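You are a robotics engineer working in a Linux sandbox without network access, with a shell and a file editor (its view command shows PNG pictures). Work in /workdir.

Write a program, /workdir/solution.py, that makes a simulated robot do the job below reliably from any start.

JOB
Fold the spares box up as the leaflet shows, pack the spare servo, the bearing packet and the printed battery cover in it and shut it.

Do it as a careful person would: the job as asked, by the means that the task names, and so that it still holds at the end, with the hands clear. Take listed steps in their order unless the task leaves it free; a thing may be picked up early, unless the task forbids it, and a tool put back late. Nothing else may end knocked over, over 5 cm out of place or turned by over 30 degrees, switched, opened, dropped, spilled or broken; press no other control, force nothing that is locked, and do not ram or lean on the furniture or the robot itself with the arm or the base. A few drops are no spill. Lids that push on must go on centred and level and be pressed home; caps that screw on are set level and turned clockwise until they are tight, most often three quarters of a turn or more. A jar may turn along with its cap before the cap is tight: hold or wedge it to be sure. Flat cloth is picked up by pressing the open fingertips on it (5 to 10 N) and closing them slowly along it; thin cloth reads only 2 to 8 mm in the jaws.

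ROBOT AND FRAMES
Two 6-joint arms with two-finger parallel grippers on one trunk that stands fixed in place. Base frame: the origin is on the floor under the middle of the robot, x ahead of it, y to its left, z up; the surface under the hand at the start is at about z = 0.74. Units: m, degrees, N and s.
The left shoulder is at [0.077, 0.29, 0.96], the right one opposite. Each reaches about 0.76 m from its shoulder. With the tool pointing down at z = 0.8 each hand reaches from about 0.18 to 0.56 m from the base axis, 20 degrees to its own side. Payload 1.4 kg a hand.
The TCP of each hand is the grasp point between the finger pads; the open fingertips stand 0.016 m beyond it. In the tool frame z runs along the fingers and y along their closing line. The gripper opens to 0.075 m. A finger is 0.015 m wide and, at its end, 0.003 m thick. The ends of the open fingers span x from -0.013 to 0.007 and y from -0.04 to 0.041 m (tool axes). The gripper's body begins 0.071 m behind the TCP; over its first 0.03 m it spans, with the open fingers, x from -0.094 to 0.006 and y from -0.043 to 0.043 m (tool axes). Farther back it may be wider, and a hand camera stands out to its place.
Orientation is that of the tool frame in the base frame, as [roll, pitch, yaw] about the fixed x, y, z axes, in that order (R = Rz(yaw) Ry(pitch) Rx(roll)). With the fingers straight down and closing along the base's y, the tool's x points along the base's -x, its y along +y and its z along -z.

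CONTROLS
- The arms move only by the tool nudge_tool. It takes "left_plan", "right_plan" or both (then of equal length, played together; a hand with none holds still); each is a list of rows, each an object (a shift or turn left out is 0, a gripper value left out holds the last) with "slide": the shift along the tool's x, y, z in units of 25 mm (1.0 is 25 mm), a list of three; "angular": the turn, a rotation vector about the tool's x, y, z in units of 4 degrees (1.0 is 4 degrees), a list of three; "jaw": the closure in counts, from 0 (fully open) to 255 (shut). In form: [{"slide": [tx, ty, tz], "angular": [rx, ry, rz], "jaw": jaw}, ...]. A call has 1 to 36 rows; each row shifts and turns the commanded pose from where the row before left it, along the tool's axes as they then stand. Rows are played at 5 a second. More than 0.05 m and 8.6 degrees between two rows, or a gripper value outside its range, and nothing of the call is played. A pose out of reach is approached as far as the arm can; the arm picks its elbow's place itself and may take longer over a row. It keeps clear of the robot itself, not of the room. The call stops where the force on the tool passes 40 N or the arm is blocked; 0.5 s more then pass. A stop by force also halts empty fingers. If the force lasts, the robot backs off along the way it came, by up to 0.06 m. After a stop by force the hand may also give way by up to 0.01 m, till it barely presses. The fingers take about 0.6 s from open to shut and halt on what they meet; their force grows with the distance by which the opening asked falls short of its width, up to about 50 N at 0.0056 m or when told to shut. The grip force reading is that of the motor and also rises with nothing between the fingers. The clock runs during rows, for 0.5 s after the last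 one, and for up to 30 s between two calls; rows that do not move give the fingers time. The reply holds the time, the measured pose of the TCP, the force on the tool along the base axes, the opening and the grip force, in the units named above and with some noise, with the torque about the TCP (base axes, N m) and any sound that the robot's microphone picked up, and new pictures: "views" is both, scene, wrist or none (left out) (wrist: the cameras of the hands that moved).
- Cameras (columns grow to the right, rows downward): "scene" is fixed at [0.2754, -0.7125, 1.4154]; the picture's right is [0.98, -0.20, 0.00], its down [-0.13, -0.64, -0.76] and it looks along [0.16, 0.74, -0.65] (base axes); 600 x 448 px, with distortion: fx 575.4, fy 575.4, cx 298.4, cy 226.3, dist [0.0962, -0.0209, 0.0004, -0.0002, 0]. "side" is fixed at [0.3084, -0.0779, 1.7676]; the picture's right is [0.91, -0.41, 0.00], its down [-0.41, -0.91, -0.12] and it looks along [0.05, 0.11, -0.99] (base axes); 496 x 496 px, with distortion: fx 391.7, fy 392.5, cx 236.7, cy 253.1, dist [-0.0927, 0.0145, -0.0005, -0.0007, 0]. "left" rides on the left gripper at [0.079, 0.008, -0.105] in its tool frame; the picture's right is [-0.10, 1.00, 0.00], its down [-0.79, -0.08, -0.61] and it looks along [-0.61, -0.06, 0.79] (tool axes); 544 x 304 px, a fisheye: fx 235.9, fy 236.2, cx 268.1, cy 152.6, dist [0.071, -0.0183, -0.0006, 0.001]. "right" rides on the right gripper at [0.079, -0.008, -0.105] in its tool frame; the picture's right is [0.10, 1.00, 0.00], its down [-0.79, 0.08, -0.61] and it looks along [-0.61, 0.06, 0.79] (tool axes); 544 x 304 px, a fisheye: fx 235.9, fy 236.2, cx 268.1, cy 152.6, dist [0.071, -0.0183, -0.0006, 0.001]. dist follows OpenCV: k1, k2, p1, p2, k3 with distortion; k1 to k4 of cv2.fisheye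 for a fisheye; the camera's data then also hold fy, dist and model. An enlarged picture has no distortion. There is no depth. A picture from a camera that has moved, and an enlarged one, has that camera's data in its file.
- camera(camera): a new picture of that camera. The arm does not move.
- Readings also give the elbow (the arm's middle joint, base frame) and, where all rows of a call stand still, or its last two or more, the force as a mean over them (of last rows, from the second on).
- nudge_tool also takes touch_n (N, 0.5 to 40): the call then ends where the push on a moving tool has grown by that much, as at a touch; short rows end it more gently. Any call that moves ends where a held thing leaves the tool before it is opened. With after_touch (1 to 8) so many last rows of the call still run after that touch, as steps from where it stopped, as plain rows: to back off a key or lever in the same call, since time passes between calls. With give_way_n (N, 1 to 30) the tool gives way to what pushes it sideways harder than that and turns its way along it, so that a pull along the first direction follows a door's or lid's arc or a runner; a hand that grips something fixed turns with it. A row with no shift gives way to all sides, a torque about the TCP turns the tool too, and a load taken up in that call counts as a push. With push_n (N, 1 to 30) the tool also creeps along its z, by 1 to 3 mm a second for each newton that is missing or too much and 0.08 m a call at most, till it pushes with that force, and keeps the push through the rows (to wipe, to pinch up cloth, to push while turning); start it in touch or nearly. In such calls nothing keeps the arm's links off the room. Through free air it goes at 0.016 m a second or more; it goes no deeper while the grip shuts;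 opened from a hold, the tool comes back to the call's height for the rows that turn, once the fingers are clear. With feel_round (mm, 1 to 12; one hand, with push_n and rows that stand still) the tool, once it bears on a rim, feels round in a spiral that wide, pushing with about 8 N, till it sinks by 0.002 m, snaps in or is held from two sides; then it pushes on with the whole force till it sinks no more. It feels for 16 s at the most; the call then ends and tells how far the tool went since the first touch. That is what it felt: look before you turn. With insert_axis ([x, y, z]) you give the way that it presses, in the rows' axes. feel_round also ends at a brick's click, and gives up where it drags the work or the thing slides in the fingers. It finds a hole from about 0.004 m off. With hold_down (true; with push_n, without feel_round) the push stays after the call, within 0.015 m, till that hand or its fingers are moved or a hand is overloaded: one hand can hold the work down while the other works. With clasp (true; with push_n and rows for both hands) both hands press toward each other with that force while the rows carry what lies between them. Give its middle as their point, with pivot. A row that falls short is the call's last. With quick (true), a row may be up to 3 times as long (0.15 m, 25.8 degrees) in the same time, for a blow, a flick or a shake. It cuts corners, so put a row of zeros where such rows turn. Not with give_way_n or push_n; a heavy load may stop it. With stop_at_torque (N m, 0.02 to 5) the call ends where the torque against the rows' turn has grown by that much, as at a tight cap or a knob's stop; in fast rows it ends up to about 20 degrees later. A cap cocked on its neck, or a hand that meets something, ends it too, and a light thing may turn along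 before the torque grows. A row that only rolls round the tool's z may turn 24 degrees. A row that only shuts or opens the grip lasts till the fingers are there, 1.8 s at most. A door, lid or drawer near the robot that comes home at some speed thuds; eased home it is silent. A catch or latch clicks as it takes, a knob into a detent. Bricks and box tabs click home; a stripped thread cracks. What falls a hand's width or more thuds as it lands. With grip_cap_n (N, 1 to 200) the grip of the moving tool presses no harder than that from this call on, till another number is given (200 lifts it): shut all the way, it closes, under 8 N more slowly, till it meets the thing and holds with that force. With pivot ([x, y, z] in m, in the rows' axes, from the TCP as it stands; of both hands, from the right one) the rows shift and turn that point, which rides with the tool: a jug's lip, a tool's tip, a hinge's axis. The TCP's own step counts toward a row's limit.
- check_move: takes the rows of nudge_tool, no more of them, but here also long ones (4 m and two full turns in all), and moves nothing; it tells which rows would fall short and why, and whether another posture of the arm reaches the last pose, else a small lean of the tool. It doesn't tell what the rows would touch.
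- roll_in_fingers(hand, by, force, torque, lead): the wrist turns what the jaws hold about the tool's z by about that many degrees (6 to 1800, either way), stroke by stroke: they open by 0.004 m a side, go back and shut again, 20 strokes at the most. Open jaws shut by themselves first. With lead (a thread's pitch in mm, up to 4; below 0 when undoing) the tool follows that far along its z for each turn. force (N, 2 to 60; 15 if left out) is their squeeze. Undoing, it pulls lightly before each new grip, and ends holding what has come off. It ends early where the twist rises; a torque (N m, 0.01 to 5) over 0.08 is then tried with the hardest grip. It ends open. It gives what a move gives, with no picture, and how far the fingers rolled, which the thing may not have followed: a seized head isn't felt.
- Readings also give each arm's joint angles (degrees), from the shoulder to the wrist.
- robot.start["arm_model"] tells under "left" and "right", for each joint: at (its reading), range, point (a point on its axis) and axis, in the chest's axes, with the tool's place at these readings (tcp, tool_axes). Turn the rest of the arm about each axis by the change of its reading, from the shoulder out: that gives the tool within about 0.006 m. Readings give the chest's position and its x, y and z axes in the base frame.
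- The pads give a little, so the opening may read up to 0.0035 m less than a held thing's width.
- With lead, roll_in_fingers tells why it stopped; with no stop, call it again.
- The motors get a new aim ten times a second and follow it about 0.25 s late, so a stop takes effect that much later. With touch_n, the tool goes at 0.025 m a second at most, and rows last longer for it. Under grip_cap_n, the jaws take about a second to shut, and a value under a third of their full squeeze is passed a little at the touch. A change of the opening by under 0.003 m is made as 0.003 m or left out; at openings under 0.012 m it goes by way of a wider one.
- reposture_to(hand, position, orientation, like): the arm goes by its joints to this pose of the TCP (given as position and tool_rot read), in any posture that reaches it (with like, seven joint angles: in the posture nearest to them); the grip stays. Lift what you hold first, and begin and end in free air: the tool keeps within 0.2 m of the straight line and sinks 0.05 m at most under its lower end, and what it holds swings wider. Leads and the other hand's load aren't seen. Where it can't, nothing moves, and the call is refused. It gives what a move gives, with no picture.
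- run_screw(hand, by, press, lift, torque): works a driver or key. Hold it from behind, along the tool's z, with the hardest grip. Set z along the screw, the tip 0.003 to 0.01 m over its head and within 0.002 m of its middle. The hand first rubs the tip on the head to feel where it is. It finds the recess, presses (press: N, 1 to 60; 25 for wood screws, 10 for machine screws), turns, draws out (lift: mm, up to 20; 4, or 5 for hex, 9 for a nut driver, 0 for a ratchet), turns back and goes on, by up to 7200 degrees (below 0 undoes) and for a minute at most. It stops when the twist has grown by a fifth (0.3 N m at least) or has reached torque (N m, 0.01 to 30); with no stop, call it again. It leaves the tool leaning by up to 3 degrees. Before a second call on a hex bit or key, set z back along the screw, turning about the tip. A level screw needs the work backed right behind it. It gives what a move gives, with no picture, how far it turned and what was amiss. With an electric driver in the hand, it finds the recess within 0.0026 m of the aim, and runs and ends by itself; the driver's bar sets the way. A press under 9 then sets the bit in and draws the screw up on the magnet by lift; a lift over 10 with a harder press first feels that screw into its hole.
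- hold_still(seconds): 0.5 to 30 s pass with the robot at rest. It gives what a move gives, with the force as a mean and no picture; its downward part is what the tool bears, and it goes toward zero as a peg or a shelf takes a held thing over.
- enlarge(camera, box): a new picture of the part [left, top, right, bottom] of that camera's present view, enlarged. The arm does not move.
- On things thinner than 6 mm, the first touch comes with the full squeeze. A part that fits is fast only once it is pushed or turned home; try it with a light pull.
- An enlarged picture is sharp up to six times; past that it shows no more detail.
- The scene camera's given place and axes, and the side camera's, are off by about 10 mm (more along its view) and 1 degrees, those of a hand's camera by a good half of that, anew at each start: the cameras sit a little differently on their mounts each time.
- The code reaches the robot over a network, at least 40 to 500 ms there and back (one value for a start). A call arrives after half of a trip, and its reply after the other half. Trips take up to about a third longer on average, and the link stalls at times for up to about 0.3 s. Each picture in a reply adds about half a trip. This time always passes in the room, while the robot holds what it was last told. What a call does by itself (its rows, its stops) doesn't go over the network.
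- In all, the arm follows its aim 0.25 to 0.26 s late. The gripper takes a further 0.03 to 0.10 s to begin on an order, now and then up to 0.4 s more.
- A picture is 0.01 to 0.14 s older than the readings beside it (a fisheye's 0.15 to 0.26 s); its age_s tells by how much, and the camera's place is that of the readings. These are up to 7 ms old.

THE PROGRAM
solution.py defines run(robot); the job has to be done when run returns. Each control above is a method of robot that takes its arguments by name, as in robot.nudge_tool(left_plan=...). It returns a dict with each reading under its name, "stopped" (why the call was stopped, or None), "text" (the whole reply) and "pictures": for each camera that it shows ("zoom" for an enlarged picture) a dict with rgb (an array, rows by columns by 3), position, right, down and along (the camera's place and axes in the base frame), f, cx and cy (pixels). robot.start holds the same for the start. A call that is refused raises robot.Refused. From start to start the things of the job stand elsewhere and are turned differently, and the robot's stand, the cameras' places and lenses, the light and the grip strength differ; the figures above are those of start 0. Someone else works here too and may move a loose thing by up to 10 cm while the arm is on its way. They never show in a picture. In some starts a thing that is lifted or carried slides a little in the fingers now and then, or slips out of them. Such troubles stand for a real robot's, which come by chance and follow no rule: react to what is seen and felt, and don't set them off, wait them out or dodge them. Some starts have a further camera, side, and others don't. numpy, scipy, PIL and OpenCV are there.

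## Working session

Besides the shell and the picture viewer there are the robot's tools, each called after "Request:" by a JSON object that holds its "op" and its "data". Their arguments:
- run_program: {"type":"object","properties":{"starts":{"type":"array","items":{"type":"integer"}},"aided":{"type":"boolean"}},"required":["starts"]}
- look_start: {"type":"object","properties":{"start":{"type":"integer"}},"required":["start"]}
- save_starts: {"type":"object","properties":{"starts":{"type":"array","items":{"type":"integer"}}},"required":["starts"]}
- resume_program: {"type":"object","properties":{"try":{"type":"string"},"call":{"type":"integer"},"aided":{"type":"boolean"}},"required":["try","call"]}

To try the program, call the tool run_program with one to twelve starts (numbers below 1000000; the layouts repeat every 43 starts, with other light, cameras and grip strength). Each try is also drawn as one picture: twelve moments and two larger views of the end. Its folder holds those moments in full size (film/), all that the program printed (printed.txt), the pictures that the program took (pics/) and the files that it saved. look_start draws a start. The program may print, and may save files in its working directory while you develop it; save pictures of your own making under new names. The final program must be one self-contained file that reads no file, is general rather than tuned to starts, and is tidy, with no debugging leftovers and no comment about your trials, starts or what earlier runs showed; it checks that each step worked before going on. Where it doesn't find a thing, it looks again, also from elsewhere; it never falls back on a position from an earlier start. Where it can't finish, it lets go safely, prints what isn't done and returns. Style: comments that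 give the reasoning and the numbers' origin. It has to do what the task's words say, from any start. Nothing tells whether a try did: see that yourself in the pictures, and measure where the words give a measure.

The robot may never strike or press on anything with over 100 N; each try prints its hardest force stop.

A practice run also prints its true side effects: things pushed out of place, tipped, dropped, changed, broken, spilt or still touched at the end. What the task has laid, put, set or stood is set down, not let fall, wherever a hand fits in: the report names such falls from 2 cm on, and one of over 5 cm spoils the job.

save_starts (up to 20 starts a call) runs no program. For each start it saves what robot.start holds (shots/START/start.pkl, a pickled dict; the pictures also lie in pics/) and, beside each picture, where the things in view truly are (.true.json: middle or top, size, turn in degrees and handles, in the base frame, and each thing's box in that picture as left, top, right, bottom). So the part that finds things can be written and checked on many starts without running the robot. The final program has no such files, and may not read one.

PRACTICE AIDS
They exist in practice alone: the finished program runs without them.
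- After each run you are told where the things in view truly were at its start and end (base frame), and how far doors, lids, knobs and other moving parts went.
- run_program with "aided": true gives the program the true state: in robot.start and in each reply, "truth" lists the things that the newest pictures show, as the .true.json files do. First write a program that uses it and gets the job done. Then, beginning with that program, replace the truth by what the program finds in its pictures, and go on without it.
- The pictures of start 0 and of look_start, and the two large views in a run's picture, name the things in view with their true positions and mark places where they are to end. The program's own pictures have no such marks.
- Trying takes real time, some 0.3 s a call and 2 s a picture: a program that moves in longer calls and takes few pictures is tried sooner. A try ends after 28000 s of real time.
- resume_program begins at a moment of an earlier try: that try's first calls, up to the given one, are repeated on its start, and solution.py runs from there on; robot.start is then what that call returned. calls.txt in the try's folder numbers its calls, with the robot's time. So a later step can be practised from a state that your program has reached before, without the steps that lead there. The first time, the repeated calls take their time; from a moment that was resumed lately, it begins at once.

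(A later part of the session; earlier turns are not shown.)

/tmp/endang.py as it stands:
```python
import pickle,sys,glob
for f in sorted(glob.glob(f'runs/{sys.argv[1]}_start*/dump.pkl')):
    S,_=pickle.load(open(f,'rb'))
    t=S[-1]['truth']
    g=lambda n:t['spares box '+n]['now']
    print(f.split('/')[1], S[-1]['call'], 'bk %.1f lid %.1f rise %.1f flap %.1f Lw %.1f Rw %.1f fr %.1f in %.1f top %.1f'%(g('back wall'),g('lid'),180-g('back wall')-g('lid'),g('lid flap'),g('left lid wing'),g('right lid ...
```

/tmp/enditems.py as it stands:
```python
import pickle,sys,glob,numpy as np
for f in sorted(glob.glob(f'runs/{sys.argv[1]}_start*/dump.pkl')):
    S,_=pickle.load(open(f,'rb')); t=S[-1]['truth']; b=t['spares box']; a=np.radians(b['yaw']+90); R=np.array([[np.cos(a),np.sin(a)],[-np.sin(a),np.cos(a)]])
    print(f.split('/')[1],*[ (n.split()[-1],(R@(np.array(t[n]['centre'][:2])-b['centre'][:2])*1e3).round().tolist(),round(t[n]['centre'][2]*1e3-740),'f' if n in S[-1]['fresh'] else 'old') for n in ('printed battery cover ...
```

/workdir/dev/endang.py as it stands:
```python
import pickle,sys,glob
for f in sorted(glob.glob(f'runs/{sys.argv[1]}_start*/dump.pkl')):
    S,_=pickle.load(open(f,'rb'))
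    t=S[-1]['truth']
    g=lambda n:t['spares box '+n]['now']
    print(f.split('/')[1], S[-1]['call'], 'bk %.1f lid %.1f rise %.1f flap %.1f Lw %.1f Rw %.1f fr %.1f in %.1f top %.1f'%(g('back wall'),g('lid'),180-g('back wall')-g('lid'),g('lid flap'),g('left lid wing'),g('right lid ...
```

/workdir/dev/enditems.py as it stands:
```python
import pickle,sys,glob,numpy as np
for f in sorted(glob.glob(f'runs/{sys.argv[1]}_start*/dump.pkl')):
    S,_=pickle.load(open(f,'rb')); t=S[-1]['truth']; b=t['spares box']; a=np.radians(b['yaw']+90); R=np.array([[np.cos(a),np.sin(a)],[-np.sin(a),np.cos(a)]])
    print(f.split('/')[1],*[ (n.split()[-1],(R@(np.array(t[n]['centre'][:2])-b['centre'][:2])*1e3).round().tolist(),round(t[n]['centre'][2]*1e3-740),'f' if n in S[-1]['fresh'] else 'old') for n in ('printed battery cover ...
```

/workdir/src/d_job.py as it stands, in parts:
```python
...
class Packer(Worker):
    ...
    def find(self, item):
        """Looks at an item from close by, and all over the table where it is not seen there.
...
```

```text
truly, at the start (base frame, m): spares box middle [0.391, 0.093, 0.741], turned -90.0 degrees; spare servo middle [0.327, 0.283, 0.75], turned -10.0 degrees; spares box inside top [0.392, 0.093, 0.742], turned -90.0 degrees; bearing packet middle [0.438, 0.278, 0.749], turned 166.0 degrees; printed battery cover middle [0.293, -0.112, 0.749], turned -59.0 degrees; spares box left front ear middle [0.301, 0.205, 0.741], turned to -0.0 degrees (shut 90.0, open 0.0); spares box left side middle [0.39, 0.206, 0.741], turned to -0.0 degrees (shut 90.0, open 0.0); spares box right front ear middle [0.303, -0.02, 0.741], turned to -0.0 degrees (shut 90.0, open 0.0); spares box right side middle [0.392, -0.02, 0.741], turned to -0.0 degrees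 (shut 90.0, open 0.0); spares box left back ear middle [0.479, 0.207, 0.741], turned to 0.0 degrees (shut 90.0, open 0.0); white tray middle [0.415, 0.455, 0.758], turned -90.0 degrees; spares box wall top middle [0.273, 0.092, 0.741], turned to -0.0 degrees (shut 90.0, open 0.0); spares box inner wall middle [0.244, 0.092, 0.741], turned to -0.0 degrees (shut 90.0, open 0.0); spares box front wall middle [0.302, 0.092, 0.741], turned to -0.0 degrees (shut 90.0, open 0.0); orange plug middle [0.295, -0.212, 0.746], turned -90.0 degrees; red plug middle [0.385, -0.212, 0.746], turned -90.0 degrees
truly, at the end (base frame, m): spares box middle [0.391, -0.014, 0.741], turned -92.0 degrees; spare servo middle [0.327, 0.283, 0.75], turned -10.0 degrees; spares box inside top [0.392, -0.014, 0.742], turned -92.0 degrees; bearing packet middle [0.438, 0.278, 0.749], turned 166.0 degrees; printed battery cover middle [0.253, -0.151, 0.749], turned -91.0 degrees; yellow plug middle [0.25, -0.332, 0.746], turned -90.0 degrees; blue plug middle [0.34, -0.332, 0.746], turned -90.0 degrees; orange plug middle [0.295, -0.212, 0.746], turned -90.0 degrees; red plug middle [0.385, -0.212, 0.746], turned -90.0 degrees; spares box right side middle [0.389, -0.099, 0.768], turned to 90.3 degrees (shut 90.0, open 0.0); spares box left side middle [0.393, 0.072, 0.768], turned to 89.9 degrees (shut 90.0, open 0.0); spares box left front ear middle [0.333, 0.045, 0.768], turned to 89.6 degrees (shut 90.0, open 0.0); white tray middle [0.415, 0.455, 0.758], turned -90.0 degrees; spares box wall top middle [0.331, -0.012, 0.795], turned to 87.9 degrees (shut 90.0, open 0.0); spares box right back ear middle [0.449, -0.072, 0.768], turned to 89.5 degrees (shut 90.0, open 0.0); spares box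 left back ear middle [0.452, 0.042, 0.768], turned to 91.6 degrees (shut 90.0, open 0.0)
truly, parts that move: spares box left front ear turns from 90 (shut) to 0 (open) degrees: -0 at the start, -72.4 to 161.4 on the way, 89.6 at the end; spares box left side turns from 90 (shut) to 0 (open) degrees: -0 at the start, -0 to 163.1 on the way, 89.9 at the end; spares box right front ear turns from 90 (shut) to 0 (open) degrees: -0 at the start, -70.3 to 163 on the way, 89.6 at the end; spares box right side turns from 90 (shut) to 0 (open) degrees: -0 at the start, -0 to 162.5 on the way, 90.3 at the end; spares box left back ear turns from 90 (shut) to 0 (open) degrees: 0 at the start, -76 to 172.1 on the way, 91.6 at the end; spares box wall top turns from 90 (shut) to 0 (open) degrees: -0 at the start, -0 to 99.5 on the way, 87.9 at the end; spares box inner wall turns from 90 (shut) to 0 (open) degrees: -0 at the start, -0 to 108.2 on the way, 91.3 at the end; spares box front wall turns from 90 (shut) to 0 (open) degrees: -0 at the start, -0.5 to 90.5 on the way, 89.5 at the end

start 1148: the program ran to its end; ended at 1168 s after 438 calls; force stops 0; side effects: none; picture: runs/084_start1148/film.png
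truly, at the start (base frame, m): spares box middle [0.364, -0.091, 0.741], turned -93.0 degrees; spare servo middle [0.229, 0.113, 0.75], turned -180.0 degrees; spares box inside top [0.366, -0.091, 0.742], turned -93.0 degrees; bearing packet middle [0.379, 0.147, 0.749], turned -104.0 degrees; printed battery cover middle [0.254, -0.275, 0.749], turned 64.0 degrees; spares box left front ear middle [0.28, 0.025, 0.741], turned to -0.0 degrees (shut 90.0, open 0.0); spares box left side middle [0.369, 0.022, 0.741], turned to -0.0 degrees (shut 90.0, open 0.0); spares box left back ear middle [0.458, 0.018, 0.741], turned to 0.0 degrees (shut 90.0, open 0.0); spares box right front ear middle [0.271, -0.2, 0.741], turned to -0.0 degrees (shut 90.0, open 0.0); spares box front wall middle [0.275, -0.087, 0.741], turned to -0.0 degrees (shut 90.0, open 0.0); spares box right side middle [0.36, -0.204, 0.741], turned to -0.0 degrees (shut 90.0, open 0.0); spares box wall top middle [0.246, -0.086, 0.741], turned to -0.0 degrees (shut 90.0, open 0.0); spares box inner wall middle [0.217, -0.085, 0.741], turned to -0.0 degrees (shut 90.0, open 0.0); white tray middle [0.365, 0.305, 0.758], turned -90.0 degrees; spares box back wall middle [0.454, -0.095, 0.741], turned to -0.0 degrees (shut 90.0, open 0.0); spares box right back ear middle [0.448, -0.208, 0.741], turned to 0.0 degrees (shut 90.0, open 0.0)
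truly, at the end (base frame, m): spares box middle [0.389, 0.001, 0.741], turned -91.0 degrees; spare servo middle [0.393, 0.049, 0.752], turned 178.0 degrees; spares box inside top [0.39, 0.001, 0.742], turned -91.0 degrees; bearing packet middle [0.388, 0.007, 0.751], turned -1.0 degrees; printed battery cover middle [0.389, -0.046, 0.751], turned 89.0 degrees; white tray middle [0.365, 0.305, 0.758], turned -90.0 degrees; red plug middle [0.335, -0.362, 0.746], turned -90.0 degrees; orange plug middle [0.245, -0.362, 0.746], turned -90.0 degrees; spares box right side middle [0.388, -0.084, 0.768], turned to 91.0 degrees (shut 90.0, open 0.0); spares box right lid wing middle [0.391, -0.079, 0.774], turned to 95.3 degrees (shut 90.0, open 0.0); spares box right front ear middle [0.329, -0.054, 0.767], turned to 89.6 degrees (shut 90.0, open 0.0); spares box left side middle [0.39, 0.087, 0.768], turned to 91.2 degrees (shut 90.0, open 0.0); spares box left lid wing middle [0.392, 0.082, 0.774], turned to 94.2 degrees (shut 90.0, open 0.0); spares box left front ear middle [0.33, 0.058, 0.767], turned to 89.6 degrees (shut 90.0, open 0.0); black strap reel middle [0.3, 0.5, 0.755], turned -90.0 degrees; blue plug middle [0.29, -0.482, 0.746], turned -90.0 degrees
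truly, parts that move: spares box left front ear turns from 90 (shut) to 0 (open) degrees: -0 at the start, -70.1 to 162.1 on the way, 89.6 at the end; spares box left side turns from 90 (shut) to 0 (open) degrees: -0 at the start, -0 to 162.6 on the way, 91.2 at the end; spares box left back ear turns from 90 (shut) to 0 (open) degrees: 0 at the start, -70.3 to 172.1 on the way, 90.6 at the end; spares box right front ear turns from 90 (shut) to 0 (open) degrees: -0 at the start, -72 to 161.9 on the way, 89.6 at the end; spares box front wall turns from 90 (shut) to 0 (open) degrees: -0 at the start, -0.1 to 90.5 on the way, 89.5 at the end; spares box right side turns from 90 (shut) to 0 (open) degrees: -0 at the start, -0 to 162.9 on the way, 91 at the end; spares box wall top turns from 90 (shut) to 0 (open) degrees: -0 at the start, -0 to 99.4 on the way, 86.9 at the end; spares box inner wall turns from 90 (shut) to 0 (open) degrees: -0 at the start, -0 to 107.4 on the way, 92.4 at the end

start 1138: the program ran to its end; ended at 1210 s after 473 calls; force stops 0; side effects: none; picture: runs/084_start1138/film.png
truly, at the start (base frame, m): spares box middle [0.391, -0.121, 0.741], turned -118.0 degrees; spare servo middle [0.272, 0.094, 0.75], turned -117.0 degrees; spares box inside top [0.392, -0.121, 0.742], turned -118.0 degrees; bearing packet middle [0.427, 0.081, 0.749], turned 174.0 degrees; printed battery cover middle [0.269, -0.317, 0.749], turned -43.0 degrees; spares box inner wall middle [0.261, -0.05, 0.741], turned to -0.0 degrees (shut 90.0, open 0.0); spares box left front ear middle [0.366, 0.021, 0.741], turned to -0.0 degrees (shut 90.0, open 0.0); spares box wall top middle [0.287, -0.064, 0.741], turned to -0.0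 degrees (shut 90.0, open 0.0); spares box front wall middle [0.312, -0.078, 0.741], turned to -0.0 degrees (shut 90.0, open 0.0); spares box right side middle [0.337, -0.22, 0.741], turned to -0.0 degrees (shut 90.0, open 0.0); spares box left side middle [0.445, -0.021, 0.741], turned to -0.0 degrees (shut 90.0, open 0.0); spares box right front ear middle [0.259, -0.177, 0.741], turned to -0.0 degrees (shut 90.0, open 0.0); spares box right back ear middle [0.415, -0.262, 0.741], turned to 0.0 degrees (shut 90.0, open 0.0); white tray middle [0.365, 0.255, 0.758], turned -90.0 degrees; spares box back wall middle [0.469, -0.163, 0.741], turned to -0.0 degrees (shut 90.0, open 0.0); red plug middle [0.335, -0.412, 0.746], turned -90.0 degrees
truly, at the end (base frame, m): spares box middle [0.381, -0.043, 0.741], turned -91.0 degrees; spare servo middle [0.386, 0.004, 0.752], turned -4.0 degrees; spares box inside top [0.382, -0.043, 0.742], turned -91.0 degrees; printed battery cover middle [0.387, -0.089, 0.751], turned -91.0 degrees; white tray middle [0.365, 0.255, 0.758], turned -90.0 degrees; orange plug middle [0.245, -0.412, 0.746], turned -90.0 degrees; red plug middle [0.335, -0.412, 0.746], turned -90.0 degrees; spares box right side middle [0.379, -0.129, 0.768], turned to 90.2 degrees (shut 90.0, open 0.0); spares box right lid wing middle [0.382, -0.124, 0.772], turned to 95.2 degrees (shut 90.0, open 0.0); spares box right front ear middle [0.32, -0.098, 0.768], turned to 89.6 degrees (shut 90.0, open 0.0); black strap reel middle [0.3, 0.45, 0.755], turned -90.0 degrees; spares box wall top middle [0.321, -0.042, 0.795], turned to 87.3 degrees (shut 90.0, open 0.0); red strap reel middle [0.42, 0.44, 0.755], turned -90.0 degrees; spares box right back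 ear middle [0.439, -0.102, 0.768], turned to 89.6 degrees (shut 90.0, open 0.0); spares box front wall middle [0.319, -0.042, 0.768], turned to 89.5 degrees (shut 90.0, open 0.0); spares box inner wall middle [0.324, -0.042, 0.769], turned to 91.9 degrees (shut 90.0, open 0.0)
truly, parts that move: spares box inner wall turns from 90 (shut) to 0 (open) degrees: -0 at the start, -0 to 108.7 on the way, 91.9 at the end; spares box left front ear turns from 90 (shut) to 0 (open) degrees: -0 at the start, -72.2 to 163.4 on the way, 89.6 at the end; spares box wall top turns from 90 (shut) to 0 (open) degrees: -0 at the start, -0 to 96.8 on the way, 87.3 at the end; spares box front wall turns from 90 (shut) to 0 (open) degrees: -0 at the start, -0.3 to 90.4 on the way, 89.5 at the end; spares box right side turns from 90 (shut) to 0 (open) degrees: -0 at the start, -0 to 163.9 on the way, 90.2 at the end; spares box left side turns from 90 (shut) to 0 (open) degrees: -0 at the start, -0 to 163 on the way, 91.2 at the end; spares box right front ear turns from 90 (shut) to 0 (open) degrees: -0 at the start, -74.4 to 161.6 on the way, 89.6 at the end; spares box right back ear turns from 90 (shut) to 0 (open) degrees: 0 at the start, -79.6 to 172.1 on the way, 89.6 at the end

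start 1051: the program ran to its end; ended at 1183 s after 530 calls; force stops 0; side effects: none; picture: runs/084_start1051/film.png
truly, at the start (base frame, m): spares box middle [0.408, -0.087, 0.741], turned -66.0 degrees; spare servo middle [0.241, 0.122, 0.75], turned 26.0 degrees; spares box inside top [0.409, -0.086, 0.742], turned -66.0 degrees; bearing packet middle [0.507, 0.135, 0.749], turned 111.0 degrees; printed battery cover middle [0.393, -0.267, 0.75], turned 41.0 degrees; spares box wall top middle [0.3, -0.136, 0.741], turned to 0.0 degrees (shut 90.0, open 0.0); spares box front wall middle [0.327, -0.123, 0.741], turned to -0.0 degrees (shut 90.0, open 0.0); spares box inner wall middle [0.274, -0.148, 0.741], turned to 0.0 degrees (shut 90.0, open 0.0); spares box left front ear middle [0.281, -0.021, 0.741], turned to -0.0 degrees (shut 90.0, open 0.0); spares box left side middle [0.362, 0.016, 0.741], turned to -0.0 degrees (shut 90.0, open 0.0); spares box right front ear middle [0.374, -0.226, 0.741], turned to -0.0 degrees (shut 90.0, open 0.0); spares box right side middle [0.455, -0.189, 0.741], turned to -0.0 degrees (shut 90.0, open 0.0); spares box left back ear middle [0.442, 0.053, 0.741], turned to 0.0 degrees (shut 90.0, open 0.0); spares box back wall middle [0.49, -0.05, 0.741], turned to -0.0 degrees (shut 90.0, open 0.0); orange plug middle [0.295, -0.362, 0.746], turned -90.0 degrees; spares box right back ear middle [0.536, -0.153, 0.741], turned to 0.0 degrees (shut 90.0, open 0.0)
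truly, at the end (base frame, m): spares box middle [0.38, 0.0, 0.741], turned -89.0 degrees; spare servo middle [0.383, 0.048, 0.752], turned 1.0 degrees; spares box inside top [0.381, 0.0, 0.742], turned -89.0 degrees; bearing packet middle [0.382, 0.001, 0.751], turned -179.0 degrees; printed battery cover middle [0.386, -0.045, 0.751], turned 90.0 degrees; orange plug middle [0.295, -0.362, 0.746], turned -90.0 degrees; white tray middle [0.415, 0.305, 0.758], turned -90.0 degrees; red plug middle [0.385, -0.362, 0.746], turned -90.0 degrees; spares box left side middle [0.379, 0.086, 0.768], turned to 91.2 degrees (shut 90.0, open 0.0); spares box right side middle [0.381, -0.085, 0.768], turned to 91.3 degrees (shut 90.0, open 0.0); spares box left lid wing middle [0.383, 0.081, 0.772], turned to 94.3 degrees (shut 90.0, open 0.0); spares box right lid wing middle [0.385, -0.08, 0.772], turned to 94.4 degrees (shut 90.0, open 0.0); spares box right front ear middle [0.321, -0.056, 0.767], turned to 89.6 degrees (shut 90.0, open 0.0); spares box left front ear middle [0.32, 0.056, 0.767], turned to 89.6 degrees (shut 90.0, open 0.0); yellow plug middle [0.25, -0.482, 0.746], turned -90.0 degrees; blue plug middle [0.34, -0.482, 0.746], turned -90.0 degrees
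truly, parts that move: spares box wall top turns from 90 (shut) to 0 (open) degrees: 0 at the start, 0 to 99.6 on the way, 87.2 at the end; spares box front wall turns from 90 (shut) to 0 (open) degrees: -0 at the start, -0.1 to 90.5 on the way, 89.5 at the end; spares box inner wall turns from 90 (shut) to 0 (open) degrees: 0 at the start, 0 to 108 on the way, 92.1 at the end; spares box left front ear turns from 90 (shut) to 0 (open) degrees: -0 at the start, -73 to 165 on the way, 89.6 at the end; spares box left side turns from 90 (shut) to 0 (open) degrees: -0 at the start, -0 to 163.3 on the way, 91.2 at the end; spares box right front ear turns from 90 (shut) to 0 (open) degrees: -0 at the start, -72.1 to 164 on the way, 89.6 at the end; spares box right side turns from 90 (shut) to 0 (open) degrees: -0 at the start, -0 to 162.8 on the way, 91.3 at the end; spares box left back ear turns from 90 (shut) to 0 (open) degrees: 0 at the start, -77.2 to 172.1 on the way, 89.6 at the end

start 1146: the program ran to its end; ended at 1023 s after 403 calls; force stops 0; side effects: none; picture: runs/084_start1146/film.png
truly, at the start (base frame, m): spares box middle [0.493, 0.107, 0.741], turned -81.0 degrees; spare servo middle [0.446, 0.292, 0.75], turned 35.0 degrees; spares box inside top [0.494, 0.108, 0.742], turned -81.0 degrees; bearing packet middle [0.544, 0.305, 0.749], turned -94.0 degrees; printed battery cover middle [0.458, -0.137, 0.749], turned -108.0 degrees; spares box right front ear middle [0.423, -0.018, 0.741], turned to -0.0 degrees (shut 90.0, open 0.0); spares box inner wall middle [0.347, 0.084, 0.741], turned to -0.0 degrees (shut 90.0, open 0.0); spares box wall top middle [0.376, 0.089, 0.741], turned to -0.0 degrees (shut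 90.0, open 0.0); orange plug middle [0.395, -0.212, 0.746], turned -90.0 degrees; spares box front wall middle [0.405, 0.093, 0.741], turned to -0.0 degrees (shut 90.0, open 0.0); spares box right side middle [0.511, -0.004, 0.741], turned to -0.0 degrees (shut 90.0, open 0.0); red plug middle [0.485, -0.212, 0.746], turned -90.0 degrees; yellow plug middle [0.35, -0.332, 0.746], turned -90.0 degrees; black strap reel middle [0.45, 0.65, 0.755], turned -90.0 degrees; spares box left front ear middle [0.387, 0.205, 0.741], turned to -0.0 degrees (shut 90.0, open 0.0); blue plug middle [0.44, -0.332, 0.746], turned -90.0 degrees
truly, at the end (base frame, m): spares box middle [0.388, -0.001, 0.741], turned -91.0 degrees; spare servo middle [0.391, 0.047, 0.752], turned -1.0 degrees; spares box inside top [0.389, -0.001, 0.742], turned -91.0 degrees; bearing packet middle [0.388, 0.001, 0.751], turned 179.0 degrees; printed battery cover middle [0.391, -0.047, 0.751], turned -92.0 degrees; yellow plug middle [0.35, -0.332, 0.746], turned -90.0 degrees; orange plug middle [0.395, -0.212, 0.746], turned -90.0 degrees; blue plug middle [0.44, -0.332, 0.746], turned -90.0 degrees; spares box left side middle [0.389, 0.085, 0.768], turned to 90.7 degrees (shut 90.0, open 0.0); spares box left lid wing middle [0.392, 0.08, 0.772], turned to 95.0 degrees (shut 90.0, open 0.0); spares box right side middle [0.387, -0.086, 0.768], turned to 90.4 degrees (shut 90.0, open 0.0); spares box right lid wing middle [0.39, -0.082, 0.772], turned to 92.6 degrees (shut 90.0, open 0.0); red plug middle [0.485, -0.212, 0.746], turned -90.0 degrees; spares box left front ear middle [0.328, 0.056, 0.767], turned to 89.6 degrees (shut 90.0, open 0.0); spares box right front ear middle [0.327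, -0.056, 0.768], turned to 89.6 degrees (shut 90.0, open 0.0); spares box wall top middle [0.328, 0.0, 0.795], turned to 87.6 degrees (shut 90.0, open 0.0)
truly, parts that move: spares box right front ear turns from 90 (shut) to 0 (open) degrees: -0 at the start, -72.5 to 162.8 on the way, 89.6 at the end; spares box inner wall turns from 90 (shut) to 0 (open) degrees: -0 at the start, -0 to 108.4 on the way, 91.6 at the end; spares box wall top turns from 90 (shut) to 0 (open) degrees: -0 at the start, -0 to 100.9 on the way, 87.6 at the end; spares box front wall turns from 90 (shut) to 0 (open) degrees: -0 at the start, -0.4 to 90.5 on the way, 89.5 at the end; spares box right side turns from 90 (shut) to 0 (open) degrees: -0 at the start, -0 to 163.3 on the way, 90.4 at the end; spares box left front ear turns from 90 (shut) to 0 (open) degrees: -0 at the start, -71.7 to 163.1 on the way, 89.6 at the end; spares box left side turns from 90 (shut) to 0 (open) degrees: -0 at the start, -0 to 162.9 on the way, 90.7 at the end; spares box left back ear turns from 90 (shut) to 0 (open) degrees: 0 at the start, -73.2 to 172 on the way, 89.5 at the end

start 1092: the program ran to its end; ended at 1050 s after 440 calls; force stops 0; side effects: none; picture: runs/084_start1092/film.png
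truly, at the start (base frame, m): spares box middle [0.362, 0.011, 0.741], turned -118.0 degrees; spare servo middle [0.54, 0.193, 0.75], turned 170.0 degrees; spares box inside top [0.363, 0.011, 0.742], turned -118.0 degrees; bearing packet middle [0.46, 0.192, 0.749], turned -119.0 degrees; printed battery cover middle [0.383, -0.212, 0.749], turned -94.0 degrees; black strap reel middle [0.35, 0.55, 0.755], turned -90.0 degrees; spares box right side middle [0.309, -0.088, 0.741], turned to -0.0 degrees (shut 90.0, open 0.0); spares box right back ear middle [0.387, -0.13, 0.741], turned to 0.0 degrees (shut 90.0, open 0.0); spares box right front ear middle [0.231, -0.046, 0.741], turned to -0.0 degrees (shut 90.0, open 0.0); spares box back wall middle [0.441, -0.031, 0.741], turned to -0.0 degrees (shut 90.0, open 0.0); red strap reel middle [0.47, 0.54, 0.755], turned -90.0 degrees; spares box front wall middle [0.284, 0.053, 0.741], turned to -0.0 degrees (shut 90.0, open 0.0); spares box right lid wing middle [0.471, -0.163, 0.741], turned to 0.0 degrees (shut 90.0, open 0.0); spares box wall top middle [0.258, 0.067, 0.741], turned to -0.0 degrees (shut 90.0, open 0.0); spares box lid middle [0.516, -0.071, 0.741], turned to -0.0 degrees (shut 90.0, open 0.0); spares box inner wall middle [0.232, 0.081, 0.741], turned to -0.0 degrees (shut 90.0, open 0.0)
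truly, at the end (base frame, m): spares box middle [0.381, 0.021, 0.741], turned -90.0 degrees; spare servo middle [0.385, 0.072, 0.752], turned 179.0 degrees; spares box inside top [0.382, 0.021, 0.742], turned -90.0 degrees; bearing packet middle [0.381, 0.024, 0.751], turned 180.0 degrees; printed battery cover middle [0.384, -0.023, 0.751], turned -91.0 degrees; orange plug middle [0.295, -0.312, 0.746], turned -90.0 degrees; red plug middle [0.385, -0.312, 0.746], turned -90.0 degrees; white tray middle [0.415, 0.355, 0.758], turned -90.0 degrees; blue plug middle [0.34, -0.432, 0.746], turned -90.0 degrees; yellow plug middle [0.25, -0.432, 0.746], turned -90.0 degrees; spares box left side middle [0.381, 0.107, 0.768], turned to 91.1 degrees (shut 90.0, open 0.0); spares box left lid wing middle [0.384, 0.102, 0.773], turned to 94.2 degrees (shut 90.0, open 0.0); spares box left front ear middle [0.321, 0.078, 0.767], turned to 89.6 degrees (shut 90.0, open 0.0); spares box right side middle [0.381, -0.065, 0.768], turned to 89.6 degrees (shut 90.0, open 0.0); spares box right lid wing middle [0.384, -0.059, 0.773], turned to 94.5 degrees (shut 90.0, open 0.0); spares box right front ear middle [0.321, -0.035, 0.768], turned to 89.6 degrees (shut 90.0, open 0.0)
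truly, parts that move: spares box right side turns from 90 (shut) to 0 (open) degrees: -0 at the start, -0 to 162.7 on the way, 89.6 at the end; spares box right back ear turns from 90 (shut) to 0 (open) degrees: 0 at the start, -74 to 172.1 on the way, 89.5 at the end; spares box right front ear turns from 90 (shut) to 0 (open) degrees: -0 at the start, -71.8 to 163.6 on the way, 89.6 at the end; spares box back wall turns from 90 (shut) to 0 (open) degrees: -0 at the start, -1.7 to 90.4 on the way, 87.9 at the end; spares box front wall turns from 90 (shut) to 0 (open) degrees: -0 at the start, -0.4 to 90.5 on the way, 89.5 at the end; spares box right lid wing turns from 90 (shut) to 0 (open) degrees: 0 at the start, 0 to 172 on the way, 94.5 at the end; spares box wall top turns from 90 (shut) to 0 (open) degrees: -0 at the start, -0 to 101.5 on the way, 87 at the end; spares box lid turns from 90 (shut) to 0 (open) degrees: -0 at the start, -0.2 to 94.1 on the way, 94.1 at the end

start 1009: the program ran to its end; ended at 1433 s after 644 calls; force stops 0; side effects: none; picture: runs/084_start1009/film.png
truly, at the start (base frame, m): spares box middle [0.391, -0.121, 0.741], turned -118.0 degrees; spare servo middle [0.272, 0.094, 0.75], turned -117.0 degrees; spares box inside top [0.392, -0.121, 0.742], turned -118.0 degrees; bearing packet middle [0.427, 0.081, 0.749], turned 174.0 degrees; printed battery cover middle [0.269, -0.317, 0.749], turned -43.0 degrees; red strap reel middle [0.42, 0.44, 0.755], turned -90.0 degrees; black strap reel middle [0.3, 0.45, 0.755], turned -90.0 degrees; spares box right side middle [0.337, -0.22, 0.741], turned to -0.0 degrees (shut 90.0, open 0.0); spares box right front ear middle [0.259, -0.177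, 0.741], turned to -0.0 degrees (shut 90.0, open 0.0); spares box right back ear middle [0.415, -0.262, 0.741], turned to 0.0 degrees (shut 90.0, open 0.0); spares box front wall middle [0.312, -0.078, 0.741], turned to -0.0 degrees (shut 90.0, open 0.0); spares box back wall middle [0.469, -0.163, 0.741], turned to -0.0 degrees (shut 90.0, open 0.0); spares box wall top middle [0.287, -0.064, 0.741], turned to -0.0 degrees (shut 90.0, open 0.0); spares box inner wall middle [0.261, -0.05, 0.741], turned to -0.0 degrees (shut 90.0, open 0.0); spares box right lid wing middle [0.499, -0.296, 0.741], turned to 0.0 degrees (shut 90.0, open 0.0); red plug middle [0.335, -0.412, 0.746], turned -90.0 degrees
truly, at the end (base frame, m): spares box middle [0.379, -0.046, 0.741], turned -89.0 degrees; spare servo middle [0.25, 0.014, 0.75], turned 4.0 degrees; spares box inside top [0.38, -0.046, 0.742], turned -89.0 degrees; bearing packet middle [0.355, 0.108, 0.749], turned 179.0 degrees; printed battery cover middle [0.385, -0.092, 0.751], turned -89.0 degrees; white tray middle [0.365, 0.255, 0.758], turned -90.0 degrees; red plug middle [0.335, -0.412, 0.746], turned -90.0 degrees; orange plug middle [0.245, -0.412, 0.746], turned -90.0 degrees; spares box right side middle [0.38, -0.132, 0.768], turned to 90.0 degrees (shut 90.0, open 0.0); spares box right front ear middle [0.32, -0.103, 0.768], turned to 89.6 degrees (shut 90.0, open 0.0); black strap reel middle [0.3, 0.45, 0.755], turned -90.0 degrees; spares box wall top middle [0.319, -0.046, 0.795], turned to 88.2 degrees (shut 90.0, open 0.0); red strap reel middle [0.42, 0.44, 0.755], turned -90.0 degrees; spares box right back ear middle [0.44, -0.102, 0.768], turned to 89.6 degrees (shut 90.0, open 0.0);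 spares box front wall middle [0.317, -0.046, 0.768], turned to 89.5 degrees (shut 90.0, open 0.0); spares box inner wall middle [0.322, -0.046, 0.769], turned to 91.0 degrees (shut 90.0, open 0.0)
truly, parts that move: spares box right side turns from 90 (shut) to 0 (open) degrees: -0 at the start, -0 to 163.9 on the way, 90 at the end; spares box right front ear turns from 90 (shut) to 0 (open) degrees: -0 at the start, -73.9 to 161.4 on the way, 89.6 at the end; spares box right back ear turns from 90 (shut) to 0 (open) degrees: 0 at the start, -79.4 to 172 on the way, 89.6 at the end; spares box front wall turns from 90 (shut) to 0 (open) degrees: -0 at the start, -0.2 to 90.4 on the way, 89.5 at the end; spares box back wall turns from 90 (shut) to 0 (open) degrees: -0 at the start, -2.5 to 85.5 on the way, 30.9 at the end; spares box wall top turns from 90 (shut) to 0 (open) degrees: -0 at the start, -0 to 98.9 on the way, 88.2 at the end; spares box inner wall turns from 90 (shut) to 0 (open) degrees: -0 at the start, -0 to 108.3 on the way, 91 at the end; spares box right lid wing turns from 90 (shut) to 0 (open) degrees: 0 at the start, 0 to 172 on the way, 95.8 at the end

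start 1036: the program ran to its end; ended at 1026 s after 396 calls; force stops 0; side effects: none; picture: runs/084_start1036/film.png
truly, at the start (base frame, m): spares box middle [0.331, -0.039, 0.741], turned -102.0 degrees; spare servo middle [0.287, 0.201, 0.75], turned -77.0 degrees; spares box inside top [0.332, -0.039, 0.742], turned -102.0 degrees; bearing packet middle [0.386, 0.155, 0.749], turned -130.0 degrees; printed battery cover middle [0.284, -0.198, 0.75], turned -170.0 degrees; spares box right side middle [0.307, -0.15, 0.741], turned to -0.0 degrees (shut 90.0, open 0.0); spares box right back ear middle [0.394, -0.167, 0.741], turned to 0.0 degrees (shut 90.0, open 0.0); spares box right front ear middle [0.22, -0.131, 0.741], turned to 0.0 degrees (shut 90.0, open 0.0); spares box back wall middle [0.418, -0.057, 0.741], turned to 0.0 degrees (shut 90.0, open 0.0); spares box front wall middle [0.243, -0.021, 0.741], turned to -0.0 degrees (shut 90.0, open 0.0); spares box left front ear middle [0.267, 0.09, 0.741], turned to -0.0 degrees (shut 90.0, open 0.0); spares box left side middle [0.354, 0.072, 0.741], turned to -0.0 degrees (shut 90.0, open 0.0); spares box wall top middle [0.215, -0.014, 0.741], turned to 0.0 degrees (shut 90.0, open 0.0); spares box inner wall middle [0.186, -0.008, 0.741], turned to 0.0 degrees (shut 90.0, open 0.0); spares box right lid wing middle [0.484, -0.176, 0.741], turned to 0.0 degrees (shut 90.0, open 0.0); spares box lid middle [0.502, -0.075, 0.741], turned to 0.0 degrees (shut 90.0, open 0.0)
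truly, at the end (base frame, m): spares box middle [0.377, 0.02, 0.741], turned -89.0 degrees; spare servo middle [0.379, 0.071, 0.752], turned 1.0 degrees; spares box inside top [0.378, 0.02, 0.742], turned -89.0 degrees; bearing packet middle [0.376, 0.023, 0.751], turned -178.0 degrees; printed battery cover middle [0.382, -0.025, 0.751], turned 89.0 degrees; red plug middle [0.335, -0.312, 0.746], turned -90.0 degrees; orange plug middle [0.245, -0.312, 0.746], turned -90.0 degrees; white tray middle [0.365, 0.355, 0.758], turned -90.0 degrees; blue plug middle [0.29, -0.432, 0.746], turned -90.0 degrees; spares box left side middle [0.375, 0.105, 0.768], turned to 91.3 degrees (shut 90.0, open 0.0); spares box left lid wing middle [0.379, 0.101, 0.772], turned to 94.8 degrees (shut 90.0, open 0.0); spares box left front ear middle [0.316, 0.074, 0.767], turned to 89.6 degrees (shut 90.0, open 0.0); yellow plug middle [0.2, -0.432, 0.746], turned -90.0 degrees; spares box right side middle [0.379, -0.066, 0.768], turned to 89.6 degrees (shut 90.0, open 0.0); spares box right front ear middle [0.319, -0.039, 0.768], turned to 89.6 degrees (shut 90.0, open 0.0); spares box wall top middle [0.317, 0.018, 0.795], turned to 87.5 degrees (shut 90.0, open 0.0)
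truly, parts that move: spares box right side turns from 90 (shut) to 0 (open) degrees: -0 at the start, -0 to 162.9 on the way, 89.6 at the end; spares box right back ear turns from 90 (shut) to 0 (open) degrees: 0 at the start, -74.9 to 172.1 on the way, 89.5 at the end; spares box right front ear turns from 90 (shut) to 0 (open) degrees: 0 at the start, -72.1 to 163 on the way, 89.6 at the end; spares box back wall turns from 90 (shut) to 0 (open) degrees: 0 at the start, -3.2 to 90.4 on the way, 87.9 at the end; spares box front wall turns from 90 (shut) to 0 (open) degrees: -0 at the start, -0.4 to 90.4 on the way, 89.5 at the end; spares box left front ear turns from 90 (shut) to 0 (open) degrees: -0 at the start, -72.9 to 163.5 on the way, 89.6 at the end; spares box left side turns from 90 (shut) to 0 (open) degrees: -0 at the start, -0 to 163.2 on the way, 91.3 at the end; spares box wall top turns from 90 (shut) to 0 (open) degrees: 0 at the start, 0 to 95.3 on the way, 87.5 at the end

start 1017: the program ran to its end; ended at 1328 s after 524 calls; force stops 0; side effects: none; picture: runs/084_start1017/film.png
truly, at the start (base frame, m): spares box middle [0.493, 0.108, 0.741], turned -81.0 degrees; spare servo middle [0.446, 0.292, 0.75], turned 35.0 degrees; spares box inside top [0.494, 0.108, 0.742], turned -81.0 degrees; bearing packet middle [0.544, 0.305, 0.749], turned -94.0 degrees; printed battery cover middle [0.458, -0.137, 0.749], turned -108.0 degrees; spares box left front ear middle [0.387, 0.205, 0.741], turned to -0.0 degrees (shut 90.0, open 0.0); spares box right front ear middle [0.423, -0.018, 0.741], turned to -0.0 degrees (shut 90.0, open 0.0); spares box inner wall middle [0.347, 0.085, 0.741], turned to -0.0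 degrees (shut 90.0, open 0.0); spares box left side middle [0.475, 0.219, 0.741], turned to -0.0 degrees (shut 90.0, open 0.0); spares box wall top middle [0.376, 0.089, 0.741], turned to -0.0 degrees (shut 90.0, open 0.0); spares box front wall middle [0.405, 0.094, 0.741], turned to -0.0 degrees (shut 90.0, open 0.0); orange plug middle [0.395, -0.212, 0.746], turned -90.0 degrees; spares box right side middle [0.511, -0.004, 0.741], turned to -0.0 degrees (shut 90.0, open 0.0); spares box left back ear middle [0.562, 0.233, 0.741], turned to 0.0 degrees (shut 90.0, open 0.0); red plug middle [0.485, -0.212, 0.746], turned -90.0 degrees; white tray middle [0.515, 0.455, 0.758], turned -90.0 degrees
truly, at the end (base frame, m): spares box middle [0.383, 0.004, 0.741], turned -91.0 degrees; spare servo middle [0.386, 0.055, 0.752], turned -3.0 degrees; bearing packet middle [0.383, 0.007, 0.751], turned 179.0 degrees; printed battery cover middle [0.383, -0.041, 0.751], turned -91.0 degrees; yellow plug middle [0.35, -0.332, 0.746], turned -90.0 degrees; orange plug middle [0.395, -0.212, 0.746], turned -90.0 degrees; blue plug middle [0.44, -0.332, 0.746], turned -90.0 degrees; spares box left side middle [0.385, 0.09, 0.768], turned to 90.6 degrees (shut 90.0, open 0.0); spares box left lid wing middle [0.388, 0.085, 0.774], turned to 94.9 degrees (shut 90.0, open 0.0); spares box right side middle [0.381, -0.082, 0.768], turned to 90.2 degrees (shut 90.0, open 0.0); spares box right lid wing middle [0.384, -0.077, 0.774], turned to 93.6 degrees (shut 90.0, open 0.0); spares box left front ear middle [0.325, 0.062, 0.767], turned to 89.6 degrees (shut 90.0, open 0.0); red plug middle [0.485, -0.212, 0.746], turned -90.0 degrees; spares box right front ear middle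 [0.322, -0.051, 0.768], turned to 89.6 degrees (shut 90.0, open 0.0); spares box wall top middle [0.323, 0.006, 0.795], turned to 87.0 degrees (shut 90.0, open 0.0); spares box left back ear middle [0.444, 0.06, 0.767], turned to 89.7 degrees (shut 90.0, open 0.0)
truly, parts that move: spares box left front ear turns from 90 (shut) to 0 (open) degrees: -0 at the start, -72.6 to 162.9 on the way, 89.6 at the end; spares box right front ear turns from 90 (shut) to 0 (open) degrees: -0 at the start, -65.5 to 163.7 on the way, 89.6 at the end; spares box inner wall turns from 90 (shut) to 0 (open) degrees: -0 at the start, -0 to 108.2 on the way, 92.2 at the end; spares box left side turns from 90 (shut) to 0 (open) degrees: -0 at the start, -0 to 163.1 on the way, 90.6 at the end; spares box wall top turns from 90 (shut) to 0 (open) degrees: -0 at the start, -0 to 100.4 on the way, 87 at the end; spares box front wall turns from 90 (shut) to 0 (open) degrees: -0 at the start, -0.2 to 90.5 on the way, 89.5 at the end; spares box right side turns from 90 (shut) to 0 (open) degrees: -0 at the start, -0 to 161.6 on the way, 90.2 at the end; spares box left back ear turns from 90 (shut) to 0 (open) degrees: 0 at the start, -76.4 to 172 on the way, 89.7 at the end
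```

```bash
cd /workdir
./lp 0 084 | grep -vE "REACH|click|^real|left the tool|DONE" | cut -c1-170; python3 dev/endang.py 084; python3 dev/enditems.py 084
```

```text
# runs/084_start1009 6 strokes, 32 looks, cal:22 placed:122 sides:162 ears:256 tipped:265 front:288 flap:338 wings:368 open:404 
 BACK OFF ['bring', 'move'] stopped in row 4 (left hand): 
 BACK OFF ['bring', 'move'] stopped in row 4 (left hand): 
 BACK OFF ['bring', 'move'] stopped in row 4 (left hand): 
FAILED the servo is not in the box
# runs/084_start1017 6 strokes, 31 looks, cal:22 placed:67 sides:107 ears:193 tipped:202 front:233 flap:264 wings:313 open:349 packed:495 shut:524 
 BACK OFF ['bring', 'move'] stopped in row 4 (right hand):
 BACK OFF ['bring', 'move'] stopped in row 8 (left hand): 
# runs/084_start1036 6 strokes, 24 looks, cal:22 placed:63 sides:103 ears:197 tipped:206 front:232 flap:263 wings:293 open:310 packed:367 shut:396 
# runs/084_start1051 10 strokes, 29 looks, cal:22 placed:81 sides:153 ears:239 tipped:256 front:282 flap:333 wings:363 open:380 packed:501 shut:530 
 BACK OFF ['bring', 'move'] stopped in row 7 (right hand):
# runs/084_start1076 6 strokes, 26 looks, cal:22 placed:47 sides:87 ears:181 tipped:190 front:213 flap:244 wings:274 open:291 
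FAILED the battery cover is not in the box
# runs/084_start1084 6 strokes, 29 looks, cal:22 placed:73 sides:113 ears:199 tipped:208 front:231 flap:262 wings:292 open:329 packed:457 shut:486 
# runs/084_start1092 6 strokes, 27 looks, cal:22 placed:47 sides:87 ears:181 tipped:190 front:213 flap:244 wings:274 open:291 packed:411 shut:440 
 BACK OFF ['<lambda>', 'pack'] the grip has missed
# runs/084_start1138 6 strokes, 27 looks, cal:22 placed:97 sides:137 ears:223 tipped:232 front:255 flap:305 wings:335 open:387 packed:444 shut:473 
 NOTE 59 left hand out of reach, : row 8 (row 8: the arm would meet the robot's body; short by 0.001 m and 3.0 degrees)
 BACK OFF ['bring', 'move'] out of reach
 BACK OFF ['<lambda>', 'shift'] the grip has missed
# runs/084_start1146 6 strokes, 25 looks, cal:22 placed:55 sides:95 ears:181 tipped:190 front:216 flap:247 wings:277 open:294 packed:374 shut:403 
# runs/084_start1148 6 strokes, 26 looks, cal:22 placed:83 sides:123 ears:217 tipped:226 front:249 flap:280 wings:310 open:327 packed:409 shut:438 
 BACK OFF ['<lambda>', 'shift'] the grip has missed
# runs/084_start136 6 strokes, 27 looks, cal:22 placed:114 sides:154 ears:248 tipped:257 front:283 flap:314 wings:344 open:361 packed:460 shut:489 
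 BACK OFF ['bring', 'move'] stopped in row 6 (left hand): 
# runs/084_start528 6 strokes, 25 looks, cal:22 placed:71 sides:111 ears:205 tipped:214 front:237 flap:268 wings:298 open:315 packed:373 shut:402 
084_start1009 643 bk 30.9 lid -0.3 rise 149.4 flap 49.3 Lw 94.4 Rw 95.8 fr 89.5 in 91.0 top 88.2 stale
084_start1017 523 bk 87.8 lid 93.3 rise -1.1 flap 86.6 Lw 94.9 Rw 93.6 fr 89.5 in 92.2 top 87.0 fresh
084_start1036 395 bk 87.9 lid 94.6 rise -2.5 flap 85.2 Lw 94.8 Rw 94.8 fr 89.5 in 91.7 top 87.5 fresh
084_start1051 529 bk 87.9 lid 95.1 rise -3.0 flap 84.8 Lw 94.3 Rw 94.4 fr 89.5 in 92.1 top 87.2 fresh
084_start1076 493 bk 30.8 lid -0.1 rise 149.3 flap 51.1 Lw 95.9 Rw 93.1 fr 89.5 in 91.3 top 87.9 stale
084_start1084 485 bk 87.8 lid 92.5 rise -0.3 flap 87.4 Lw 94.9 Rw 94.6 fr 89.5 in 92.1 top 87.1 fresh
084_start1092 439 bk 87.9 lid 94.1 rise -2.0 flap 85.8 Lw 94.2 Rw 94.5 fr 89.5 in 92.2 top 87.0 fresh
084_start1138 472 bk 87.9 lid 95.0 rise -2.9 flap 84.8 Lw 94.9 Rw 95.2 fr 89.5 in 91.9 top 87.3 fresh
084_start1146 402 bk 87.9 lid 95.1 rise -3.0 flap 84.8 Lw 95.0 Rw 92.6 fr 89.5 in 91.6 top 87.6 fresh
084_start1148 437 bk 87.9 lid 92.9 rise -0.8 flap 87.0 Lw 94.2 Rw 95.3 fr 89.5 in 92.4 top 86.9 fresh
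084_start136 488 bk 87.9 lid 95.1 rise -3.0 flap 84.8 Lw 94.7 Rw 93.3 fr 89.5 in 91.5 top 87.7 fresh
084_start528 401 bk 87.9 lid 93.8 rise -1.7 flap 86.1 Lw 95.1 Rw 95.1 fr 89.5 in 92.4 top 86.8 fresh
084_start1009 ('cover', [5.0, -46.0], 11, 'f') ('packet', [-21.0, 154.0], 9, 'f') ('servo', [-128.0, 62.0], 10, 'f')
084_start1017 ('cover', [1.0, -45.0], 11, 'f') ('packet', [-0.0, 3.0], 11, 'f') ('servo', [2.0, 51.0], 12, 'f')
084_start1036 ('cover', [4.0, -45.0], 11, 'f') ('packet', [-1.0, 3.0], 11, 'f') ('servo', [3.0, 51.0], 12, 'f')
084_start1051 ('cover', [5.0, -45.0], 11, 'f') ('packet', [2.0, 1.0], 11, 'f') ('servo', [4.0, 48.0], 12, 'f')
084_start1076 ('cover', [-133.0, -142.0], 9, 'f') ('packet', [37.0, 293.0], 9, 'f') ('servo', [-74.0, 295.0], 10, 'f')
084_start1084 ('cover', [1.0, -43.0], 11, 'f') ('packet', [4.0, 1.0], 11, 'f') ('servo', [1.0, 46.0], 12, 'f')
084_start1092 ('cover', [3.0, -44.0], 11, 'f') ('packet', [0.0, 3.0], 11, 'f') ('servo', [4.0, 51.0], 12, 'f')
084_start1138 ('cover', [7.0, -46.0], 11, 'f') ('packet', [0.0, -1.0], 11, 'f') ('servo', [4.0, 47.0], 12, 'f')
084_start1146 ('cover', [4.0, -46.0], 11, 'f') ('packet', [-0.0, 2.0], 11, 'f') ('servo', [2.0, 48.0], 12, 'f')
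084_start1148 ('cover', [1.0, -47.0], 11, 'f') ('packet', [-1.0, 6.0], 11, 'f') ('servo', [3.0, 48.0], 12, 'f')
084_start136 ('cover', [3.0, -47.0], 11, 'f') ('packet', [-1.0, 2.0], 11, 'f') ('servo', [8.0, 48.0], 12, 'f')
084_start528 ('cover', [3.0, -48.0], 11, 'f') ('packet', [5.0, 2.0], 11, 'f') ('servo', [2.0, 45.0], 12, 'f')
```

```bash
cd /workdir && sed -n '/== front/,$p' runs/084_start1076/log.txt | ./sq | grep -E "LOOK|FAIL|NOTE|==|BACK" | cut -c1-150; echo; sed -n '/== wings/,$p' runs/084_start1009/log.txt | ./sq | cut -c1-130 | head -90
```

```text
== front 213 t=614.9 [2 -1 2] [0 3 0]
220 LOOK m0.05 ;
243 LOOK m0.05 fl=56(51) ; db[-3 1 0]
== flap 244 t=691.3 [4 -1 2] [2 1 1]
258 LOOK m0.04 Rw=92 ; db[-2 1 0]
273 LOOK m0.04 Lw=94 ; db[-2 2 0]
== wings 274 t=789.0 [3 0 2] [2 0 0]
281 LOOK m0.03 ;
290 LOOK m0.04 bk=31 ;
== open 291 t=833.9 [3 -1 3] [0 2 0]
311 LOOK m0.04 bk=31 ;
337 LOOK m0.04 bk=31 ;
363 LOOK m0.04 bk=31 ;
389 LOOK m0.03 bk=31 ;
415 LOOK m0.03 bk=31 ;
441 LOOK m0.04 bk=31 ;
467 LOOK m0.04 bk=31 ;
493 LOOK m0.04 bk=31 ;
FAILED the battery cover is not in the box

== wings 368 t=993.6 [1 0 -1] [-3 0 2]
372 wall |R[-2 -86 21] w1 F[-2 -2 0]
375 LOOK m0.03 ;
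379 packet [343 92] 90 e[1 -2]1
380 shift bearing packet [343.1 92.2] -> [356 108] lean 12
383 grip |L[-36 134 3] w38 F[0 0 0]
387 set down |L[-25 149 3] w38 F[-1 0 2]
392 packet [354 111] 0 e[1 0]1
394 LOOK m0.03 ; db[0 2 0]
399 wall |R[16 -86 24] lag[2 0 6] w1 F[-1 -3 2]
400 tipped bk86 db[-52 3 -1] t85 |R[21 -86 47] lag[-6 -3 -3] w1 F[0 -1 8]
403 LOOK m0.06 bk=31 ;
== open 404 t=1079.8 [0 -2 0] [-2 0 1]
407 cover [265 -317] 47 e[-5 -2]-0
410 cover [266 -318] 46 e[-4 -3]-2
410 draw battery cover [265.8 -318 ] -> [284 -336]
417 pressed |R[-120 -273 16] w0 F[0 0 12]
418 slid |R[-111 -286 16] lag[11 -4 2] w0 F[-3 2 10]
422 cover [275 -331] 46 e[-5 -3]-1
424 LOOK m0.05 bk=31 ;
428 cover [276 -330] 48 e[-4 -2]2
432 grip |R[-110 -286 0] lag[2 1 5] w44 F[1 -1 1]
436 set down bk31 |R[1 -47 6] lag[2 -2 4] w44 F[-1 0 0]
441 cover [388 -90] 2 e[3 -1]0
443 LOOK m0.07 bk=31 ;
447 servo [279 98] -6 e[1 -5]-1
450 servo [279 98] -4 e[1 -4]1
451 shift servo [278.9 98.3] -> [278 108] lean 0
454 grip |L[-97 146 1] w40 F[2 -1 2]
 NOTE 455 stopped in row 4 (left hand): the held thing left the tool; the commanded pose is now the 
 BACK OFF ['bring', 'move'] stopped in row 4 (left hand): 
466 LOOK m0.06 bk=32 ;
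470 servo [293 89] 4 e[0 -5]-0
473 servo [294 90] 6 e[1 -4]1
475 draw servo [294.2 89.6] -> [248 72]
482 pressed |L[-82 136 20] w0 F[0 0 10]
483 slid |L[-125 119 21] w0 F[3 -1 6]
487 servo [253 73] 6 e[0 -4]1
489 LOOK m0.06 bk=32 ;
493 servo [253 73] 6 e[0 -4]1
496 servo [254 73] 6 e[1 -4]1
499 draw servo [253.7 72.8] -> [248 48]
506 pressed |L[-124 120 21] w0 F[0 0 11]
507 slid |L[-129 101 21] lag[1 -7 -1] w0 F[0 3 8]
511 servo [250 53] 6 e[1 -6]1
513 LOOK m0.05 bk=31 ;
517 servo [251 54] 6 e[1 -5]1
521 servo [251 55] 6 e[2 -4]1
525 draw servo [251.3 55.3] -> [248 30]
532 pressed |L[-126 103 20] w0 F[-2 1 12]
533 slid |L[-130 84 21] lag[2 -9 -1] w0 F[-1 3 8]
537 servo [248 36] 6 e[0 -6]1
539 LOOK m0.05 bk=31 ;
543 servo [248 36] 6 e[1 -6]1
547 servo [249 37] 6 e[1 -5]1
551 draw servo [248.5 36.7] -> [242 12]
558 pressed |L[-130 83 21] w0 F[0 0 9]
559 slid |L[-135 66 21] lag[1 -8 -1] w0 F[-1 3 8]
563 servo [245 19] 6 e[1 -6]1
565 LOOK m0.05 bk=31 ;
569 servo [245 21] 6 e[0 -4]1
573 servo [247 20] 4 e[2 -5]-0
577 draw servo [246.6 20.4] -> [248 -6]
584 pressed |L[-132 68 21] w0 F[-1 1 10]
585 slid |L[-132 48 22] lag[3 -8 -2] w0 F[-1 2 8]
589 servo [248 1] 4 e[1 -7]-0
591 LOOK m0.06 bk=32 ;
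595 servo [247 3] 6 e[1 -5]2
599 servo [249 3] 4 e[2 -5]-0
603 draw servo [248.5 2.6] -> [248 -24]
610 pressed |L[-131 49 21] w0 F[-1 0 11]
611 slid |L[-133 32 22] lag[4 -10 -2] w0 F[-1 4 10]
615 servo [248 -13] 6 e[1 -6]1
617 LOOK m0.06 bk=31 ;
621 servo [248 -12] 4 e[1 -5]0
625 servo [248 -12] 6 e[1 -5]1
629 draw servo [248.2 -12 ] -> [248 18]
636 pressed |L[-132 34 21] w0 F[-1 2 12]
637 slid |L[-129 58 22] lag[0 6 -2] w0 F[0 -3 8]
641 servo [252 11] 6 e[3 -5]1
643 LOOK m0.06 bk=32 ;
FAILED the servo is not in the box
real 1902
```

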